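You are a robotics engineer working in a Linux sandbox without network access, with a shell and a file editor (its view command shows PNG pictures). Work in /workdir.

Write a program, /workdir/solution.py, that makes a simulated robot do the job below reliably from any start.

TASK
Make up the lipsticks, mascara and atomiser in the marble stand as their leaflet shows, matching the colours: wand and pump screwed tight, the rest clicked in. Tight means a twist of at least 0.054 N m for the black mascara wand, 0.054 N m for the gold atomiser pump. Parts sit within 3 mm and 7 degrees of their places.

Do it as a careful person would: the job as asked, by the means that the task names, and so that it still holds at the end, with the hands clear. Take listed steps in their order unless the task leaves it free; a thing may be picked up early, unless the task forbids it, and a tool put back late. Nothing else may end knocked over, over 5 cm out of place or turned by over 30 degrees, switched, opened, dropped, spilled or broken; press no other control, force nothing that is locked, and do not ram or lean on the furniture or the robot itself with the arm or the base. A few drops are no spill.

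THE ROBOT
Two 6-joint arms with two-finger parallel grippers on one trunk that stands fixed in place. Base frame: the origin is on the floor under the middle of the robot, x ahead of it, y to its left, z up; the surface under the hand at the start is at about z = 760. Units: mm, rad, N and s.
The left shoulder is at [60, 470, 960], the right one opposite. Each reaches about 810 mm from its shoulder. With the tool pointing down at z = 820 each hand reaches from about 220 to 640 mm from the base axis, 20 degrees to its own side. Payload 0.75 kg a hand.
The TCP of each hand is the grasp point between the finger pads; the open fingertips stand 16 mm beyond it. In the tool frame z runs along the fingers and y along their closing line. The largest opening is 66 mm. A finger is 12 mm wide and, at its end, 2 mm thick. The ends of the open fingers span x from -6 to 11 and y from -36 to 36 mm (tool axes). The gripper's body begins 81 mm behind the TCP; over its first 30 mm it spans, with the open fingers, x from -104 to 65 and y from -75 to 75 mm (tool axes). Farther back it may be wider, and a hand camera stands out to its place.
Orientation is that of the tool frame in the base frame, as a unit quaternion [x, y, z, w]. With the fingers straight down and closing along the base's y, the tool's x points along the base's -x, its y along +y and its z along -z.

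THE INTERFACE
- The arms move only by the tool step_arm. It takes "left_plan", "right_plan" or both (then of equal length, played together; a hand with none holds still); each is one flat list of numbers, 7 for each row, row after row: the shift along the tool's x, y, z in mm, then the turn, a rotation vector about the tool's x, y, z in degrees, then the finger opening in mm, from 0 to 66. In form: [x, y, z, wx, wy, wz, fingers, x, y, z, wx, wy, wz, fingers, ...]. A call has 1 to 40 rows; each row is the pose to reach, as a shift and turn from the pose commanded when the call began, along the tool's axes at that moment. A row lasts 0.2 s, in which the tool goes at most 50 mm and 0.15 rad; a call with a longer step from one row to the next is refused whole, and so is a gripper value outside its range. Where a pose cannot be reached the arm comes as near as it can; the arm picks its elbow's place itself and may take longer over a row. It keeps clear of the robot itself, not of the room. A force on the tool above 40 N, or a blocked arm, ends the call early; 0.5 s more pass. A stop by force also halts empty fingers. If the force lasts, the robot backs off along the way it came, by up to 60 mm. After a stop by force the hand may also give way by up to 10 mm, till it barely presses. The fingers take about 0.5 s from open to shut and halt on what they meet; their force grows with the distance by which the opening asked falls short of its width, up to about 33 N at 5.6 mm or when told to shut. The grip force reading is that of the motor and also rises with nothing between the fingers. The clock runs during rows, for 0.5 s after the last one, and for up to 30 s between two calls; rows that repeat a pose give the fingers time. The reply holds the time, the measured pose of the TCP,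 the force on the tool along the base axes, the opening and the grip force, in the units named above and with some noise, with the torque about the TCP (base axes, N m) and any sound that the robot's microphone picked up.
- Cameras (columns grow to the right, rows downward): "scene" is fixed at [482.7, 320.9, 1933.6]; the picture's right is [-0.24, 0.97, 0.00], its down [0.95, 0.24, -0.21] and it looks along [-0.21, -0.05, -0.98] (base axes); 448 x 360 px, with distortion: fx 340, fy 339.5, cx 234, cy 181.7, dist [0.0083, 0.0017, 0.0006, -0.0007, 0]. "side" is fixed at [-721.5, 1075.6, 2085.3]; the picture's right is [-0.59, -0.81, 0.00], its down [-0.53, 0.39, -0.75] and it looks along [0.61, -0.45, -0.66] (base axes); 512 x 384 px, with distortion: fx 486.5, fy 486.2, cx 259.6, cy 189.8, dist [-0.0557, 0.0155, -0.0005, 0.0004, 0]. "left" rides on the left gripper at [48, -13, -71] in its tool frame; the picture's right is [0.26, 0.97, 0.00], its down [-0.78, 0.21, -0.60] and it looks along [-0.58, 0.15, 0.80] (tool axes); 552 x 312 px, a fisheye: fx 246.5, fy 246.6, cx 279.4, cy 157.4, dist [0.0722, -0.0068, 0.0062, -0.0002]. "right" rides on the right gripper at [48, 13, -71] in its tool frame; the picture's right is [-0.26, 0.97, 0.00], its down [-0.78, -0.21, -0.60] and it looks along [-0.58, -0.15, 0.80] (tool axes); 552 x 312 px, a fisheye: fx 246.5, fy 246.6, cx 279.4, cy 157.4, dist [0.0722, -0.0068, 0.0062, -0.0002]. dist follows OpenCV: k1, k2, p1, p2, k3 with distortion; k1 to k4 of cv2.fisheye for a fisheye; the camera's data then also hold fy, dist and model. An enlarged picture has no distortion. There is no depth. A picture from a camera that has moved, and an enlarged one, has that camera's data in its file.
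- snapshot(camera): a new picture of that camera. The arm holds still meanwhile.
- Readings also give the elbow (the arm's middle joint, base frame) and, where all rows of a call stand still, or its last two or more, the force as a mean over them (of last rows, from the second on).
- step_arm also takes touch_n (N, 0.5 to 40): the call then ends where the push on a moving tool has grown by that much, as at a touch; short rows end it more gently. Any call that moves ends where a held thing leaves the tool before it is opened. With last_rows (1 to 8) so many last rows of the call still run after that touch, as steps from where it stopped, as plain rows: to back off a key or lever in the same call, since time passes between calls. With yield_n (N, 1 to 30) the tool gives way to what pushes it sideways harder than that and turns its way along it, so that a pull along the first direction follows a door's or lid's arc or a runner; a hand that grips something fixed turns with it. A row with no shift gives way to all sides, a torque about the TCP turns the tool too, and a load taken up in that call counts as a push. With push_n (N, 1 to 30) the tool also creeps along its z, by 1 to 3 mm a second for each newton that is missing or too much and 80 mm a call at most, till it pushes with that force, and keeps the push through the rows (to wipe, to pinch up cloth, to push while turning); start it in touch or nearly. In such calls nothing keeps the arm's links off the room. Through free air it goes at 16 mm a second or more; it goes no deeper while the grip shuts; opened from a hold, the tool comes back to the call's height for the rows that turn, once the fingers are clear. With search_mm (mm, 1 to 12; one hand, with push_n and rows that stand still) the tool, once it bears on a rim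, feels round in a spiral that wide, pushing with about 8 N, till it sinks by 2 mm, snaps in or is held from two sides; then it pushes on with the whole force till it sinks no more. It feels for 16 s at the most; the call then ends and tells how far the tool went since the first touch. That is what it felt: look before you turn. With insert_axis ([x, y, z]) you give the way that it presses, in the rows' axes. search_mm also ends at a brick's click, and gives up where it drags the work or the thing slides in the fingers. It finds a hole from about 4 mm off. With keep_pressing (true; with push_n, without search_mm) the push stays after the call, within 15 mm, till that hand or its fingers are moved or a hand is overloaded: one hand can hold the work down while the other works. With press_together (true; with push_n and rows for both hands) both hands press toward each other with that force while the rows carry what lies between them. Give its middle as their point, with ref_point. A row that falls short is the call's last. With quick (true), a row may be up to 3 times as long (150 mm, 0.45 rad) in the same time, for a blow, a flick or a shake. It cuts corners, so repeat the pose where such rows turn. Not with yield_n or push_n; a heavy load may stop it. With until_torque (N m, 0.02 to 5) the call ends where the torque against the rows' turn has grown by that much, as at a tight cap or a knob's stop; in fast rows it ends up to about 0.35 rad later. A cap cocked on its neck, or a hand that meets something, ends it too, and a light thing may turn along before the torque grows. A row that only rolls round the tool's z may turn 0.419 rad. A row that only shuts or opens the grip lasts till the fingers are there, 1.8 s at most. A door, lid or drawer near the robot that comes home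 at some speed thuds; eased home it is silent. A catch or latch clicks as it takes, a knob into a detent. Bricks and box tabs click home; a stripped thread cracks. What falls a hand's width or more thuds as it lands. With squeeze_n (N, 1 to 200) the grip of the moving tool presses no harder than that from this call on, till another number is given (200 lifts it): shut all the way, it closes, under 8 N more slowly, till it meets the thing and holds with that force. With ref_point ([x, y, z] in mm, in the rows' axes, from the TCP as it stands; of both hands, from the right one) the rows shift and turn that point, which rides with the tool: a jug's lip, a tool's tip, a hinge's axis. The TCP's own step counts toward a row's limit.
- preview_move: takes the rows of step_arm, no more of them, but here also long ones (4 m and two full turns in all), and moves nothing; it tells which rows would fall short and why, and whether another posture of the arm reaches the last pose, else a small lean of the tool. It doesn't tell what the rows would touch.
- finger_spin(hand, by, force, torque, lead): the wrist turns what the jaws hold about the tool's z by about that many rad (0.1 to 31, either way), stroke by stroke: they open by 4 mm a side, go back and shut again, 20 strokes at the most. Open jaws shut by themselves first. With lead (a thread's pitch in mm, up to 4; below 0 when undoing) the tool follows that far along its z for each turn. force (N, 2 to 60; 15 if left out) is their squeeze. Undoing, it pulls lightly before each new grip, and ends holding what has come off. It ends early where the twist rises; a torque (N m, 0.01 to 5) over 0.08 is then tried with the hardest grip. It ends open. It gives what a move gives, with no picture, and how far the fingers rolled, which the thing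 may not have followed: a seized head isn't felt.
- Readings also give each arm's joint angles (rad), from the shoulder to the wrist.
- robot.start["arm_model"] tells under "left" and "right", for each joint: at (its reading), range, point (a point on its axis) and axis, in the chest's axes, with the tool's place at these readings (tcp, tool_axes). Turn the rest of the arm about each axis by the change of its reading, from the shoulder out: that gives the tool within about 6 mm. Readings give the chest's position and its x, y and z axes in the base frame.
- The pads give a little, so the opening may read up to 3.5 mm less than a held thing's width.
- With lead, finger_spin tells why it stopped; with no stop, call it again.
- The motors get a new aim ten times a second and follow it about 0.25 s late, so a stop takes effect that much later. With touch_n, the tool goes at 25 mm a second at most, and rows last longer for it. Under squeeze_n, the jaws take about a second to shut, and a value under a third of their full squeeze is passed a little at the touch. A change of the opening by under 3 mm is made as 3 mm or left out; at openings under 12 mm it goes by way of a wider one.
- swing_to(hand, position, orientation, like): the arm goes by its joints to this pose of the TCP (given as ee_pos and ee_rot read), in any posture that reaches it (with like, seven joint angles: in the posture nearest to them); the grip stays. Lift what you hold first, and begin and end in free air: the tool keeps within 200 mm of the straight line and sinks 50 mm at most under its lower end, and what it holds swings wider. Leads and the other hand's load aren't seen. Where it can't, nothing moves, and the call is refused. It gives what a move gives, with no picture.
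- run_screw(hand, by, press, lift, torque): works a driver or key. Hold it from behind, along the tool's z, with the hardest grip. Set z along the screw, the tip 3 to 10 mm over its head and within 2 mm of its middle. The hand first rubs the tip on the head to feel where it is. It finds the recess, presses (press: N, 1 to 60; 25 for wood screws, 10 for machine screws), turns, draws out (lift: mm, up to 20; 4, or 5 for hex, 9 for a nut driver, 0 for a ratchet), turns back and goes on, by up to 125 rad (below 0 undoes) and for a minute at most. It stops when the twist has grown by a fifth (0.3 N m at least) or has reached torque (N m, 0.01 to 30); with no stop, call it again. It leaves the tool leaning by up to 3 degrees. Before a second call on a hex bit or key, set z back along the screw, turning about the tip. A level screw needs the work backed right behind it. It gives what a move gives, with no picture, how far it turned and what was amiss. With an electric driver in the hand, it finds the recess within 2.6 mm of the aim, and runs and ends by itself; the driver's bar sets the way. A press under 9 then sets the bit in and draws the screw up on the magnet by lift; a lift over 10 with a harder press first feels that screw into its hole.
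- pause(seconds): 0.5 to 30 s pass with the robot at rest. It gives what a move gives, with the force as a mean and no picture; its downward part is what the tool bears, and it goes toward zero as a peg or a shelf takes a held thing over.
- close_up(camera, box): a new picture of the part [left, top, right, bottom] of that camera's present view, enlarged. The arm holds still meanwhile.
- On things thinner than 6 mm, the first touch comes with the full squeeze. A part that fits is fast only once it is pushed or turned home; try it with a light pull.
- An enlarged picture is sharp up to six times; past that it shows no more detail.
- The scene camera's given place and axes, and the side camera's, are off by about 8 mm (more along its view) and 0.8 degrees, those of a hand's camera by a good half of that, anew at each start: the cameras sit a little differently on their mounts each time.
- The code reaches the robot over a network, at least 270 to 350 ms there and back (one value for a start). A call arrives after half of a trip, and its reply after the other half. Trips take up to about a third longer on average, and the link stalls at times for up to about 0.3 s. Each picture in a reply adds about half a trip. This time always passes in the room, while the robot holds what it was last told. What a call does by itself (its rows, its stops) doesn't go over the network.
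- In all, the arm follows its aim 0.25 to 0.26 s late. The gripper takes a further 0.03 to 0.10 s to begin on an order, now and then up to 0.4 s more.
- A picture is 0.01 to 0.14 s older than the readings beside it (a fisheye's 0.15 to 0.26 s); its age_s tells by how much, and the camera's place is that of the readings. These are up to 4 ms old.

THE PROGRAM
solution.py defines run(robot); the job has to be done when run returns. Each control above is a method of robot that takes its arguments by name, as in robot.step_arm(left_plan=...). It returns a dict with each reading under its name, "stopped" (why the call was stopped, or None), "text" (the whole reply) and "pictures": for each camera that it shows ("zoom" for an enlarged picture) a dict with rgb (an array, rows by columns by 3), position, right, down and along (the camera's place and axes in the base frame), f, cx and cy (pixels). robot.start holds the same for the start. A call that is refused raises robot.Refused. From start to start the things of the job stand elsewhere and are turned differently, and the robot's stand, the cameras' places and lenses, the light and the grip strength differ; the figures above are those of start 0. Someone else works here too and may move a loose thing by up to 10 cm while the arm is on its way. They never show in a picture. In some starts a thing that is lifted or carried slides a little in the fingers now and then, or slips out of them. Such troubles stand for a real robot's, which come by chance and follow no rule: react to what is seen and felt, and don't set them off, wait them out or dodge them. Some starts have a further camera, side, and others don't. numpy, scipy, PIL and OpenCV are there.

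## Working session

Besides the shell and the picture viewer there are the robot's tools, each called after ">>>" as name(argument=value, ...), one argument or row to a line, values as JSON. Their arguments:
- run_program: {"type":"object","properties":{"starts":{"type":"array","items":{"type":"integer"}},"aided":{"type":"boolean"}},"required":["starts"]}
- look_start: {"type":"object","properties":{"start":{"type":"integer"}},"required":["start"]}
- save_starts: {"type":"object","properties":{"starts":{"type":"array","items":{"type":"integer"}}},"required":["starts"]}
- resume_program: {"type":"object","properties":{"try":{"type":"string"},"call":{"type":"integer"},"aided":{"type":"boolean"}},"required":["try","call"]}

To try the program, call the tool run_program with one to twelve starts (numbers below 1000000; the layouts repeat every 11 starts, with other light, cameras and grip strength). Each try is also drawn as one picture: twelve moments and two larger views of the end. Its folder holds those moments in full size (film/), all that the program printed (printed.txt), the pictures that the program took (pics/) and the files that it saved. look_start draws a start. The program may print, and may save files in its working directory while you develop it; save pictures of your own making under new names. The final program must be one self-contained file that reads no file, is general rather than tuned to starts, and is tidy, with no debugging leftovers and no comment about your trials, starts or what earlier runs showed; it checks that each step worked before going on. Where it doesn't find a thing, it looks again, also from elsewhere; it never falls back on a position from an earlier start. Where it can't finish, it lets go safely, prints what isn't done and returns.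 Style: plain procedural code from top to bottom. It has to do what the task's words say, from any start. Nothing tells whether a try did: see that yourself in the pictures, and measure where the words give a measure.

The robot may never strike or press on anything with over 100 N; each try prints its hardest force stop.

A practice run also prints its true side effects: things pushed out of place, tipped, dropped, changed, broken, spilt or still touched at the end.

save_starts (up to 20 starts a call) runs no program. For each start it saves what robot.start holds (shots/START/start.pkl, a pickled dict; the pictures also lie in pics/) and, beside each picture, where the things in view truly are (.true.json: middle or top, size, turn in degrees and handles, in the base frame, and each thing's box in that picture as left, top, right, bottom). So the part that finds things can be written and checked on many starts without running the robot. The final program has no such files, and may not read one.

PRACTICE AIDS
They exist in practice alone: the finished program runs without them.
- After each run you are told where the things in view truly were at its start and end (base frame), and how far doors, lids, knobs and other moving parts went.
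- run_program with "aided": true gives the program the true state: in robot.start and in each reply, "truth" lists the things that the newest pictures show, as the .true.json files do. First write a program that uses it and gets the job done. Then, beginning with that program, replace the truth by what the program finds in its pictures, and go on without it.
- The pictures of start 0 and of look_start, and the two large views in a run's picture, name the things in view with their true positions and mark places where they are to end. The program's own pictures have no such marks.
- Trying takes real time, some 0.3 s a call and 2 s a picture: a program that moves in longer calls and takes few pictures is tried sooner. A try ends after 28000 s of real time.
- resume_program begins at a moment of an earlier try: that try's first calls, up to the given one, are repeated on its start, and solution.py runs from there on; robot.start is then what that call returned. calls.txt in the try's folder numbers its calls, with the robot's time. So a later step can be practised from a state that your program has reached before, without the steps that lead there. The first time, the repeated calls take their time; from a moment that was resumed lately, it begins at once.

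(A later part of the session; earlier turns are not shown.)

```bash
cd /workdir/src; cat 70_job.py; cat hooks.py; cat x1.py; cat x5.py
```

```text
# ---------------------------------------------------------------- finding what is not where it was

NOWHERE = upright((0, 0, -2000))


def look_toward(hand, place, heading, back, height):
    """Brings an empty hand to where its camera sees a place from this side. Tells whether it could."""
    for distance in range(back, back + 240, 30):
        tool = pointing((*(place - distance * direction(heading))[:2], height), heading)
        if len(group(hand)) == 1 and tool[0, 3] > PLINTH_X and joints_for(hand, tool) is not None and (
                distance == back or len(group(other_hand(hand))) > 1):
            park(other_hand(hand))
            world.arms[hand].opening = WIDEST
            travel(hand, tool)
            return True
    return False


def views_about(place):
    """Pictures of what lies about a place, from one side after the other."""
    for swerve, back, height in ((0, 110, 945), (-0.9, 50, 915), (0.9, 50, 915), (0, -20, 915), (0.4, 150, 925)):
        for hand in HANDS if place[1] > 0 else HANDS[::-1]:
            if look_toward(hand, place, bearing(hand, place) + swerve, back, height):
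                yield take_view(hand)


def bears_out(view, name):
    """Tells whether the view shows the block or the stand about where it is believed to be."""
    before = remember()
    loosen(name, 3, .02)
    if evidence(view, group(name), fit(view, group(name), spread=10)['all'] - 0.15) > 10:
        return True
    recall(before)
    return False


def locate_fixture(name, near):
    """Looks for the block or the stand until a new view bears out where it was last found."""
    for view in views_about(near):
        if bears_out(view, name):
            return
        find_fixture(view, name)
    raise Trouble(f'the {name} is nowhere to be seen')


def suppose(name, holder, local):
    """Takes a part to rest about there, for a picture to bear out."""
    if holder == 'table':
        put(name, holder, local, (.2, .2, .2, .015, .015, .01), length_of(name) / 2)
        loosen(name, 3, .15)
    else:
        put(name, holder, local, (1, 1, 2.5, .02, .02, .03))


def weigh(view, name, guesses):
    """Fits a part to the view from each guess of where it rests. Gives the share and the belief of each."""
    before, tries = remember(), []
    for holder, local in guesses:
        suppose(name, holder, local)
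        near_fixture = room_about(name, pose_of(name)) < girth_of(name) + 6
        ways = [(fit(view, [name], spread=4)[name], remember())]
        if lean_of(local) > 0.5 and near_fixture:  # it may be propped up on an edge
            recall(before)
            put(name, holder, raised(local, 5), (4, 2, 2, .15, .2, .3), length_of(name) / 2)
            ways.append((fit(view, [name], spread=12)[name] - 0.1, remember()))
        tries.append(best_of(ways))
        recall(before)
    return tries


def table_guesses(view, name, centres, step, apart):
    """The four likeliest ways, so many mm apart, in which the view shows a part standing or lying about these places."""
    stances = [upright((0, 0, 0), yaw) @ lying(name) for yaw in np.radians(range(0, 360, 12))]
    if name not in THREADED:
        stances += [upright((0, 0, 0), yaw) for yaw in np.radians([0] if SHAPES[name][0].round else range(0, 90, 15))]
    guesses, taken = [], []
    for _, pose in search_table(view, name, stances, centres, step):
        ends = ends_of(name, pose)
        if all(np.linalg.norm(ends - other, axis=1).max() > apart for other in taken):
            taken.append(ends)
            guesses.append(('table', raised(pose, -TABLE_Z)))
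    return guesses[:4]


def spot_part(view, name, near, radius):
    """Checks in enlarged pictures what looks like a part within radius of a place, and its pocket or seat if close by."""
    homes = [('block', upright(POCKETS[name])), (SEATS[name][0], upright((SEATS[name][1], 0, rest_height(name))))]
    homes = [(holder, local) for holder, local in homes if np.linalg.norm((pose_of(holder) @ local)[:2, 3] - near[:2]) < 50]
    grid = np.stack(np.meshgrid(np.arange(TABLE_X + 20, 700, 40), np.arange(-440, 560, 40), TABLE_Z), -1).reshape(-1, 3)
    centres = grid[np.linalg.norm(grid[:, :2] - near[:2], axis=1) < radius]
    guesses = [home for home, (share, _) in zip(homes, weigh(view, name, homes)) if share > 0.3]
    tries = [(0, remember())]
    for holder, local in guesses + table_guesses(view, name, centres, 2, length_of(name) + 15):
        middle = carry(pose_of(holder) @ local, (0, 0, length_of(name) / 2))
        close = close_view(view['hand'], name, middle)
        tries += weigh(close, name, table_guesses(close, name, [middle], 1, 8) if holder == 'table'
                       else [(holder, local)])
        print('  candidate', holder, middle, [round(t[0], 2) for t in tries[-4:]])
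        if best_of(tries)[0] > 0.65:
            break
    share, belief = best_of(tries)
    recall(belief)
    return share > 0.42


def confirm_part(name):
    """Looks at a found part from two more sides, and takes it to rest in the way that suits both pictures best."""
    pose, middle, guesses, sightings = pose_of(name), middle_of(name), [world.places[name]], []
    fallen, on_table, along = lean_of(pose) > 0.5, holder_of(name) == 'table', np.arctan2(pose[1, 2], pose[0, 2])
    centres = np.linspace(*ends_of(name, pose), 1 + 2 * fallen)
    for heading in (along, along + np.pi) if fallen else (-0.9, 0.5):
        hand = next((hand for swerve in (0, 0.4, -0.4, 0.8, -0.8) for back in (110, 60) for hand in HANDS
                     if look_toward(hand, middle, heading + swerve, back, TRAVEL_Z + 20 * (not on_table))), None)
        if hand:
            put(name, 'table', NOWHERE, np.ones(6))
            fit(take_view(hand), scenery(), spread=6)
            sightings.append((close_view(hand, name, middle), remember()))
            guesses += table_guesses(sightings[-1][0], name, centres, 1, 8) if on_table else []
    flip, tries = rigid((0, 0, length_of(name)), (np.pi, 0, 0)), []
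    guesses += [(holder, local @ flip) for holder, local in guesses if lean_of(local) > 0.5]
    for close, belief in sightings:
        recall(belief)
        tries.append(weigh(close, name, guesses))
    if not tries:
        return True
    shares = np.mean([[share for share, _ in row] for row in tries], axis=0)
    recall(tries[-1][shares.argmax()][1])
    print('  confirm', holder_of(name), shares.argmax(), shares.round(2), [round(row[shares.argmax()][0], 2) for row in tries])
    return shares.max() > 0.45


def locate_part(name):
    """Looks for a part from one side after the other, and ever farther from where it was."""
    near, last = middle_of(name), world.places[name]
    for count, view in enumerate(views_about(near)):
        put(name, 'table', NOWHERE, np.ones(6))
        fit(view, scenery(), spread=8)
        if spot_part(view, name, near, 150 + 30 * count) and confirm_part(name):
            return
    suppose(name, *last)
    if last[0] == 'table':
        raise Trouble(f'the {name} is nowhere to be seen')


def regroup(name, search):
    """After a mishap: draws the hands up, and finds out anew where things are."""
    take_reading(world.robot.pause(seconds=1))
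    for hand, arm in world.arms.items():
        if holder_of(name) == hand and arm.gap < 5:
            lose(name)
        if holder_of(name) != hand:
            grip(hand, arm.gap + 16)
        travel(hand)
    for fixture in FIXTURES:
        locate_fixture(fixture, middle_of(fixture))
    if holder_of(name) == 'table' or search and holder_of(name) not in HANDS and name not in world.fast:
        locate_part(name)
        print('found', name, holder_of(name), middle_of(name), pose_of(name)[:3, 2], truth_of(name))


# ---------------------------------------------------------------- the job

LOOKOUTS = {'block': ('right', pointing((370, -95, 965)), pointing((345, -20, 930), 0.5)),
            'stand': ('left', pointing((420, 180, 950)), pointing((380, 110, 920), -0.5))}


def survey():
    """Finds how the cameras sit, where the block and the stand are, and with these how far the joints' readings err."""
    for hand, first, _ in LOOKOUTS.values():
        move(hand, first, speed=30)
    for hand in HANDS:
        views = []
        for opening in (22, 44, 66):
            grip(hand, opening)
            views.append((take_view(hand), world.arms[hand].gap))
        calibrate_mount(hand, views)
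    for fixture, (hand, _, _) in LOOKOUTS.items():
        find_fixture(take_view(hand), fixture)
    for fixture, (hand, first, second) in LOOKOUTS.items():
        park(other_hand(hand))
        travel(hand, second)
        view = take_view(hand)
        if not bears_out(view, fixture):
            find_fixture(view, fixture)
            locate_fixture(fixture, first[:3, 3] + (50, 0, 0))
        elif fixture == 'stand':
            fit(view, scenery(), spread=20)


def attempt(step, *arguments):
    """Does a step and tells whether it worked."""
    try:
        step(*arguments)
    except (Trouble, world.robot.Refused, np.linalg.LinAlgError) as trouble:
        print(f'Trouble: {trouble}')
        return False
    return True


def make_up(name):
    """Takes a part from wherever it is to its seat, going on from what is seen after each mishap."""
    mishaps = []
    for _ in range(25):
        if name in world.fast:
            return
        if not attempt(advance, name):
            mishaps.append(holder_of(name))
            mark(f'mishap {name}')
            if len(mishaps) > 7 or not any(attempt(regroup, name, len(mishaps) > 1) for _ in range(2)):
                return
            if holder_of(name) in HANDS and mishaps[-3:].count(holder_of(name)) == 2:  # a fresh grip may help
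                attempt(put_on_table, holder_of(name), name)


def free_hands(name):
    """Puts away a part that could not be fitted, and draws the hands back."""
    if holder_of(name) in HANDS:
        attempt(put_on_table, holder_of(name), name)
    for hand, arm in world.arms.items():
        if holder_of(name) == hand:
            put(name, 'table', NOWHERE, np.ones(6))
        attempt(grip, hand, arm.gap + 16)
        attempt(park, hand)


def run(robot):
    set_up(robot)
    if attempt(survey) or attempt(survey):
        mark('surveyed')
        for name, (holder, *_) in SEATS.items():
            if holder == 'stand' or holder in world.fast:
                make_up(name)
                mark(f'done {name} {name in world.fast}')
                if name not in world.fast:
                    free_hands(name)
    for hand in HANDS:
        attempt(park, hand)
    left = [name for name in SEATS if name not in world.fast]
    print('Not done: ' + ', '.join(left) if left else 'All parts are in their places.')
# ---- development hooks
import pickle, os, time, inspect
np.set_printoptions(suppress=True, linewidth=220, precision=2)
DBG = SimpleNamespace(calls=0, n=0, log=[], truth={}, verbose=True)
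import builtins, traceback
def print(*a, **k):
    with open('dbg.txt', 'a') as f: builtins.print(*a, file=f, **k)
class Proxy:
    def __init__(self, robot): self._r = robot; self.start = robot.start; self.Refused = robot.Refused
    def __getattr__(self, k):
        f = getattr(self._r, k)
        def g(**kw):
            r = f(**kw); DBG.calls += 1
            for t in r.get('truth', []) or []:
                o = DBG.truth.get(t['name'])
                if o and any(w in t['name'] for w in ('red ', 'purple ', 'mascara', 'atomiser', 'marble', 'block')) and np.linalg.norm(np.subtract(o['centre'], t['centre'])) > 6 and not any(w in t['name'] for w in getattr(DBG, 'current', '-').split()[-1:]): print('   !!! MOVED #%d' % DBG.calls, t['name'], o['centre'], o['yaw'], '->', t['centre'], t['yaw'], t['tilt'])
                DBG.truth[t['name']] = t
            if 'left_ee_pos' in r: DBG.last = r
            DBG.log.append((DBG.calls, k, kw, {a: b for a, b in r.items() if a != 'pictures'}))
            if r.get('stopped') or any(w in r['text'] for w in ('click', 'thud', 'crack', 'sound', 'hear')): print('   #%d %s TEXT' % (DBG.calls, k), [l[:110] for l in r['text'].split('\n') if not l.startswith(('left_', 'right_', 'chest', 'clock', 'left joints', 'right joints'))])
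            return r
        return g
def draw(view, names, k=2):
    e = expected_edges(view, names)
    im = cv2.resize(view['rgb'][:, :, ::-1], None, fx=k, fy=k, interpolation=cv2.INTER_CUBIC)
    if len(e.pixels):
        off, st = find_edges(view, e.pixels, e.normals, 1.5 * view['zoom'])
        for uv, r, s in zip(e.pixels, off, st):
            cv2.circle(im, tuple(np.round(((uv + .5) * k - .5) * 16).astype(int).tolist()), 14, (0, 255, 0) if abs(r) < 0.6 * view['zoom'] and s > 2.5 else (255, 0, 255), -1, cv2.LINE_AA, 4)
    return im
def state():
    return pickle.dumps({k: v for k, v in vars(world).items() if k != 'robot'})
_fit = fit
def fit(view, names, *a, **kw):
    DBG.n += 1
    os.makedirs('fits', exist_ok=True)
    pickle.dump((state(), {k: v for k, v in view.items() if k not in ('smooth', 'rgb')}, cv2.imencode('.png', view['rgb'])[1], names, a, kw, dict(DBG.truth)), open(f'fits/{DBG.n:03d}.pkl', 'wb'))
    before = inverse(pose_of(view['hand'])) @ pose_of(names[-1])
    s = _fit(view, names, *a, **kw)
    d = inverse(before) @ inverse(pose_of(view['hand'])) @ pose_of(names[-1])
    print(f'  fit {DBG.n} #{DBG.calls} {view["hand"]} z{view["zoom"]:.1f} {names[-1]}({len(names)}) all {s["all"]:.2f} own {s[names[-1]]:.2f} B {s.get("block",-1):.2f} S {s.get("stand",-1):.2f} moved', d[:3, 3], np.degrees(turn_of(d)))
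    cv2.imwrite(f'fits/{DBG.n:03d}.jpg', draw(view, names, 2 if view['zoom'] < 1.1 else 1.3))
    return s
_run_path = run_path
def run_path(hand, path, *a, **options):
    q0 = true_angles(hand); r = _run_path(hand, path, *a, **options)
    if DBG.verbose: print(f'    #{DBG.calls} {hand} rows {len(path)} dq', np.round((path[-1] - q0) * 1000).astype(int), 'err', np.round((true_angles(hand) - path[-1]) * 1000).astype(int), difference(pose_of(hand), forward(hand, path[-1])[0])[:3].round(1), 'F', DBG.last[hand + '_ft_force'])
    return r
def truth_of(name):
    ws = {'teal cover': ['atomiser', 'cover']}.get(name, name.split())
    return [(t['centre'], t['tilt']) for n, t in DBG.truth.items() if all(w in n for w in ws)][:1]
def versus(name, ref):
    a, b = truth_of(name), truth_of(ref)
    return ('belief', (middle_of(name) - middle_of(ref)).round(1), np.degrees(lean_of(pose_of(name))).round(1), 'truth', np.subtract(a[0][0], b[0][0]), a[0][1], b[0][1]) if a and b else ()
def mark(tag):
    pickle.dump((DBG.calls, state()), open(f'state_{DBG.calls}.pkl', 'wb')); print('== MARK', tag, 'call', DBG.calls, *([(1000 * a.friction).round(1) for a in world.arms.values()] if 'done' in tag else []))
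def restore(robot, path):
    DBG.calls, s = pickle.load(open('/workdir/runs/' + path, 'rb')); vars(world).update(pickle.loads(s)); world.robot = robot; world.heard = []; world.fast = getattr(world, "fast", set())
    for h in HANDS: world.arms[h].lens = {k: v for k, v in pickle.load(open('/workdir/shots/0/start.pkl', 'rb'))['pictures'][h].items()} if not hasattr(world.arms[h], 'lens') else world.arms[h].lens
_run = run
_make_up = make_up
def make_up(name):
    DBG.current = name; _make_up(name)
def run(robot):
    DBG.verbose = False
    try: experiment(Proxy(robot))
    except Exception as e: print(traceback.format_exc()); builtins.print('EXC', repr(e))
    finally: pickle.dump(DBG.log, open('log.pkl', 'wb'))
def experiment(robot):
    _run(robot)
    builtins.print('not done:', [name for name in SEATS if name not in world.fast])
def experiment(robot):
    global deliver, reach_round, lower
    n=int(os.getcwd().split('start')[-1]); rng=np.random.default_rng(n)
    order=['red case','barrel','flask','red refill','purple cover','neck','teal cover']
    topple={order[n%7],order[(n+3)%7]}; moved={order[(n+1)%7],order[(n+5)%7]}; stuck=[['wand','purple refill','pump','red cover',''][n%5]]*2; print('TOPPLE',topple,moved,stuck)
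    _deliver,_reach,_lower=deliver,reach_round,lower
    def deliver(hand,name):
        if name not in topple or hand!='left': return _deliver(hand,name)
        topple.remove(name); home=upright((*middle_of(name)[:2],TABLE_Z)); close=n==42 or rng.random()<.5
        for trial in range(900):
            spot=home[:3,3]+np.r_[rng.uniform(-80,80,2),0]; tilt=np.radians(60-trial//100*3)
            pose=rigid(spot,direction(rng.uniform(0,6.3))*tilt)@upright((0,0,0),rng.uniform(0,6.3))@rigid((0,0,-length_of(name)/2))
            pose=raised(pose,3+trial//60+length_of(name)/2*np.cos(tilt)+girth_of(name)*1.2*np.sin(tilt))
            room=min(distance_to(f,(spot+(0,0,5))[None]).min() for f in FIXTURES)
            if spot[0]>275 and room_about(name,pose)>girth_of(name)*1.3+2 and (room<12+length_of(name)/2 if close and trial<500 else room>12+length_of(name)/2) and ease(hand,name,tool_for(name,pose),1): break
        else: print('NO TOPPLE'); return _deliver(hand,name)
        move(hand,aloft(pose_of(hand)),aloft(tool_for(name,pose)),tool_for(name,pose))
        put(name,'table',raised(home,-TABLE_Z),np.ones(6)*.01); grip(hand,width_at(name)+14); move(hand,raised(pose_of(hand),60),speed=10); print('TOPPLED',name,spot,trial,close)
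    def shift(name):
        h,local=world.places[name]
        for _ in range(200):
            d=direction(rng.uniform(0,6.3))*rng.uniform(10,100); p=local[:3,3]
            world.places[name]=(h,upright(p+d,rng.uniform(-.3,.3))@rigid(-p)@local); q=pose_of(name)
            if 260<q[0,3]<400 and room_about(name,q)>35: print('  EVENT shift',name,d); return
        world.places[name]=(h,local)
    def reach_round(hand,name,anchor,held):
        if holder_of(name)=='table' and name in moved: moved.remove(name); shift(name)
        _reach(hand,name,anchor,held)
    def lower(hand,name,yaw,look):
        if name in stuck: stuck.remove(name); raise Trouble('EVENT stuck '+name)
        _lower(hand,name,yaw,look)
    _run(robot)
    builtins.print('not done:', [name for name in SEATS if name not in world.fast])
```

```bash
cd /workdir/dev; cat t27.py; cat t31.py; cd /workdir/runs; python3 ../dev/t27.py '03[5678]_*' 2>&1 | tail -30; grep -h "^transfer" 03[5-8]_*/dbg.txt | sort | uniq -c
```

```text
import sys,glob,re,collections,numpy as np
st=collections.defaultdict(list)
for f in sorted(sum([glob.glob('/workdir/runs/'+p+'/dbg.txt') for p in sys.argv[1:]],[])):
    name=None; n=0; inh=None; cur=None
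    for l in open(f):
        if l.startswith('in hand'): inh=[float(x) for x in re.findall(r'-?\d+\.?\d*',l)]
        m=re.match(r'== MARK hover (.*) call',l)
        if m: cur=[f.split('/')[3],m.group(1),0,inh,None]; st[m.group(1).split()[-1] if m.group(1)!='teal cover' else 'teal cover'].append(cur)
        if l.startswith('  aimed') and cur: cur[2]+=1
        if l.startswith('  pushed') and cur: cur[4]=l.split()[1]
for k,v in st.items():
    print(k,len(v),'aims',sorted(collections.Counter(c[2] for c in v).items()),'push',sorted(collections.Counter(str(c[4]) for c in v).items()))
    if k=='refill':
        for c in sorted(v,key=lambda c:c[3][2]): print('   ',c[0],c[1],c[2],c[3])
from t28 import *
def state_at(run,text,k=0):
    L=open(f'/workdir/runs/{run}/dbg.txt').read().split('\n'); i=[i for i,l in enumerate(L) if text in l][k]
    m=next(re.match(r'== MARK mishap (.*) call (\d+)',l) for l in L[i:] if l.startswith('== MARK'))
    n,s=pickle.load(open(f'/workdir/runs/{run}/state_{m.group(2)}.pkl','rb')); vars(world).update(pickle.loads(s)); return m.group(1)
CASES=['038_start42','038_start55','038_start60','038_start63','037_start42']
if __name__=='__main__':
  for run in CASES:
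    name=state_at(run,'out of reach'); part=pose_of(name); print(run,name,middle_of(name),part[:3,2],'room',room_about(name,part))
    rise, yaw = max(0, 10 - girth_of(name)), np.arctan2(-part[2, 1], -part[2, 0]); res=[]
    for hand in HANDS:
      for low in range(0,GRIP_HEIGHTS[kind(name)]-4,8):
        for tilt in (90,80,100,70,110,60,120):
          for lean in (0,15,-15,30,-30):
            for turn in (0,np.pi):
                tool=raised(part@raised(hold(name,yaw+np.radians(lean),np.radians(tilt),turn),-low),rise)
                if ease(hand,name,tool,-99): res.append((round(clearance(tool,width_at(name)+14,[name]),1),round(clearance(tool,width_at(name)+5,[name]),1),hand,low,tilt,lean,round(turn)))
    print('  ',sorted([r for r in res if r[5]==0])[::-1][:2]); print('  ',sorted(res)[::-1][:3])
    037_start54 purple refill 1 [1.93, 1.36, 50.25, 14.6]
    037_start46 purple refill 1 [1.82, 0.35, 50.28, 14.4]
    038_start65 red refill 10 [1.63, 0.65, 50.33, 14.4]
    038_start65 red refill 3 [1.63, 0.65, 50.33, 14.4]
    038_start56 purple refill 0 [2.55, 1.11, 50.46, 14.6]
    038_start56 purple refill 0 [2.55, 1.11, 50.46, 14.6]
    037_start51 purple refill 1 [0.57, 1.13, 50.53, 14.5]
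    037_start51 red refill 1 [-0.03, 0.3, 50.66, 14.4]
    038_start64 purple refill 1 [1.02, 0.91, 50.66, 14.5]
    038_start56 red refill 1 [1.06, 0.19, 50.75, 14.6]
    038_start59 red refill 1 [0.63, 0.65, 50.81, 14.3]
    038_start65 red refill 1 [1.9, 0.03, 50.87, 14.4]
    038_start65 purple refill 1 [1.44, 0.51, 51.41, 14.4]
    038_start61 purple refill 1 [1.38, 0.88, 51.53, 14.6]
    038_start60 purple refill 10 [1.39, 0.31, 51.76, 14.4]
    038_start60 purple refill 10 [1.39, 0.31, 51.76, 14.4]
    038_start61 purple refill 0 [1.76, 0.82, 52.06, 14.6]
    038_start61 purple refill 0 [1.76, 0.82, 52.06, 14.6]
    037_start48 purple refill 10 [10.96, -0.82, 58.47, 10.8]
    037_start48 purple refill 10 [10.96, -0.82, 58.47, 10.8]
    037_start48 purple refill 10 [10.96, -0.82, 58.47, 10.8]
    037_start48 purple refill 10 [10.96, -0.82, 58.47, 10.8]
    037_start48 purple refill 10 [10.96, -0.82, 58.47, 10.8]
    037_start48 purple refill 10 [10.96, -0.82, 58.47, 10.8]
    037_start48 purple refill 10 [10.96, -0.82, 58.47, 10.8]
cover 44 aims [(0, 2), (1, 41), (2, 1)] push [('12', 4), ('22', 25), ('30', 11), ('36', 2), ('None', 2)]
neck 31 aims [(1, 20), (2, 3), (10, 8)] push [('12', 1), ('22', 14), ('30', 8), ('None', 8)]
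wand 29 aims [(0, 6), (1, 16), (2, 7)] push [('None', 29)]
pump 28 aims [(0, 6), (1, 13), (2, 6), (3, 3)] push [('None', 28)]
teal cover 27 aims [(1, 18), (2, 1), (3, 1), (10, 7)] push [('12', 1), ('22', 14), ('30', 5), ('None', 7)]
      5 transfer pump right 29.999999999999996
      5 transfer pump right 35.0
      8 transfer pump right 40.0
      2 transfer pump right 45.0
      3 transfer pump right 55.0
      2 transfer wand left 40.0
      8 transfer wand left 45.0
     11 transfer wand left 50.0
      2 transfer wand left 55.0
      1 transfer wand right 45.0
```

```bash
cd /workdir/runs; python3 ../dev/t27.py '03[5678]_*' 2>&1 | grep "aims"; for d in 03[5-8]_*; do n=$(grep -c "does not go in" $d/dbg.txt); [ $n -gt 0 ] && echo $d $(grep "does not go in" $d/dbg.txt | sort | uniq -c); done
```

```text
case 48 aims [(1, 47), (2, 1)] push [('None', 48)]
barrel 26 aims [(1, 26)] push [('None', 26)]
flask 26 aims [(1, 24), (2, 2)] push [('None', 26)]
refill 58 aims [(0, 4), (1, 39), (2, 2), (3, 2), (5, 1), (10, 10)] push [('12', 4), ('22', 32), ('30', 7), ('36', 1), ('None', 14)]
cover 44 aims [(0, 2), (1, 41), (2, 1)] push [('12', 4), ('22', 25), ('30', 11), ('36', 2), ('None', 2)]
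neck 31 aims [(1, 20), (2, 3), (10, 8)] push [('12', 1), ('22', 14), ('30', 8), ('None', 8)]
wand 29 aims [(0, 6), (1, 16), (2, 7)] push [('None', 29)]
pump 28 aims [(0, 6), (1, 13), (2, 6), (3, 3)] push [('None', 28)]
teal cover 27 aims [(1, 18), (2, 1), (3, 1), (10, 7)] push [('12', 1), ('22', 14), ('30', 5), ('None', 7)]
037_start48 7 Trouble: the purple refill does not go in
038_start59 7 Trouble: the teal cover does not go in
038_start60 2 Trouble: the purple refill does not go in
038_start64 8 Trouble: the neck does not go in
038_start65 1 Trouble: the red refill does not go ingrep: 035_start22/dbg.txt: No such file or directory
bash: [: -gt: unary operator expected
grep: 035_start23/dbg.txt: No such file or directory
bash: [: -gt: unary operator expected
grep: 035_start24/dbg.txt: No such file or directory
bash: [: -gt: unary operator expected
grep: 035_start25/dbg.txt: No such file or directory
bash: [: -gt: unary operator expected
grep: 035_start26/dbg.txt: No such file or directory
bash: [: -gt: unary operator expected
grep: 035_start27/dbg.txt: No such file or directory
bash: [: -gt: unary operator expected
grep: 035_start28/dbg.txt: No such file or directory
bash: [: -gt: unary operator expected
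grep: 035_start29/dbg.txt: No such file or directory
bash: [: -gt: unary operator expected
grep: 035_start30/dbg.txt: No such file or directory
bash: [: -gt: unary operator expected
grep: 035_start31/dbg.txt: No such file or directory
bash: [: -gt: unary operator expected
grep: 035_start32/dbg.txt: No such file or directory
bash: [: -gt: unary operator expected
grep: 036_start33/dbg.txt: No such file or directory
bash: [: -gt: unary operator expected
grep: 036_start34/dbg.txt: No such file or directory
bash: [: -gt: unary operator expected
grep: 036_start35/dbg.txt: No such file or directory
bash: [: -gt: unary operator expected
grep: 036_start36/dbg.txt: No such file or directory
bash: [: -gt: unary operator expected
grep: 036_start37/dbg.txt: No such file or directory
bash: [: -gt: unary operator expected
grep: 036_start38/dbg.txt: No such file or directory
bash: [: -gt: unary operator expected
grep: 036_start39/dbg.txt: No such file or directory
bash: [: -gt: unary operator expected
grep: 036_start40/dbg.txt: No such file or directory
bash: [: -gt: unary operator expected
grep: 036_start41/dbg.txt: No such file or directory
bash: [: -gt: unary operator expected
grep: 036_start42/dbg.txt: No such file or directory
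bash: [: -gt: unary operator expected
grep: 036_start43/dbg.txt: No such file or directory
bash: [: -gt: unary operator expected
```

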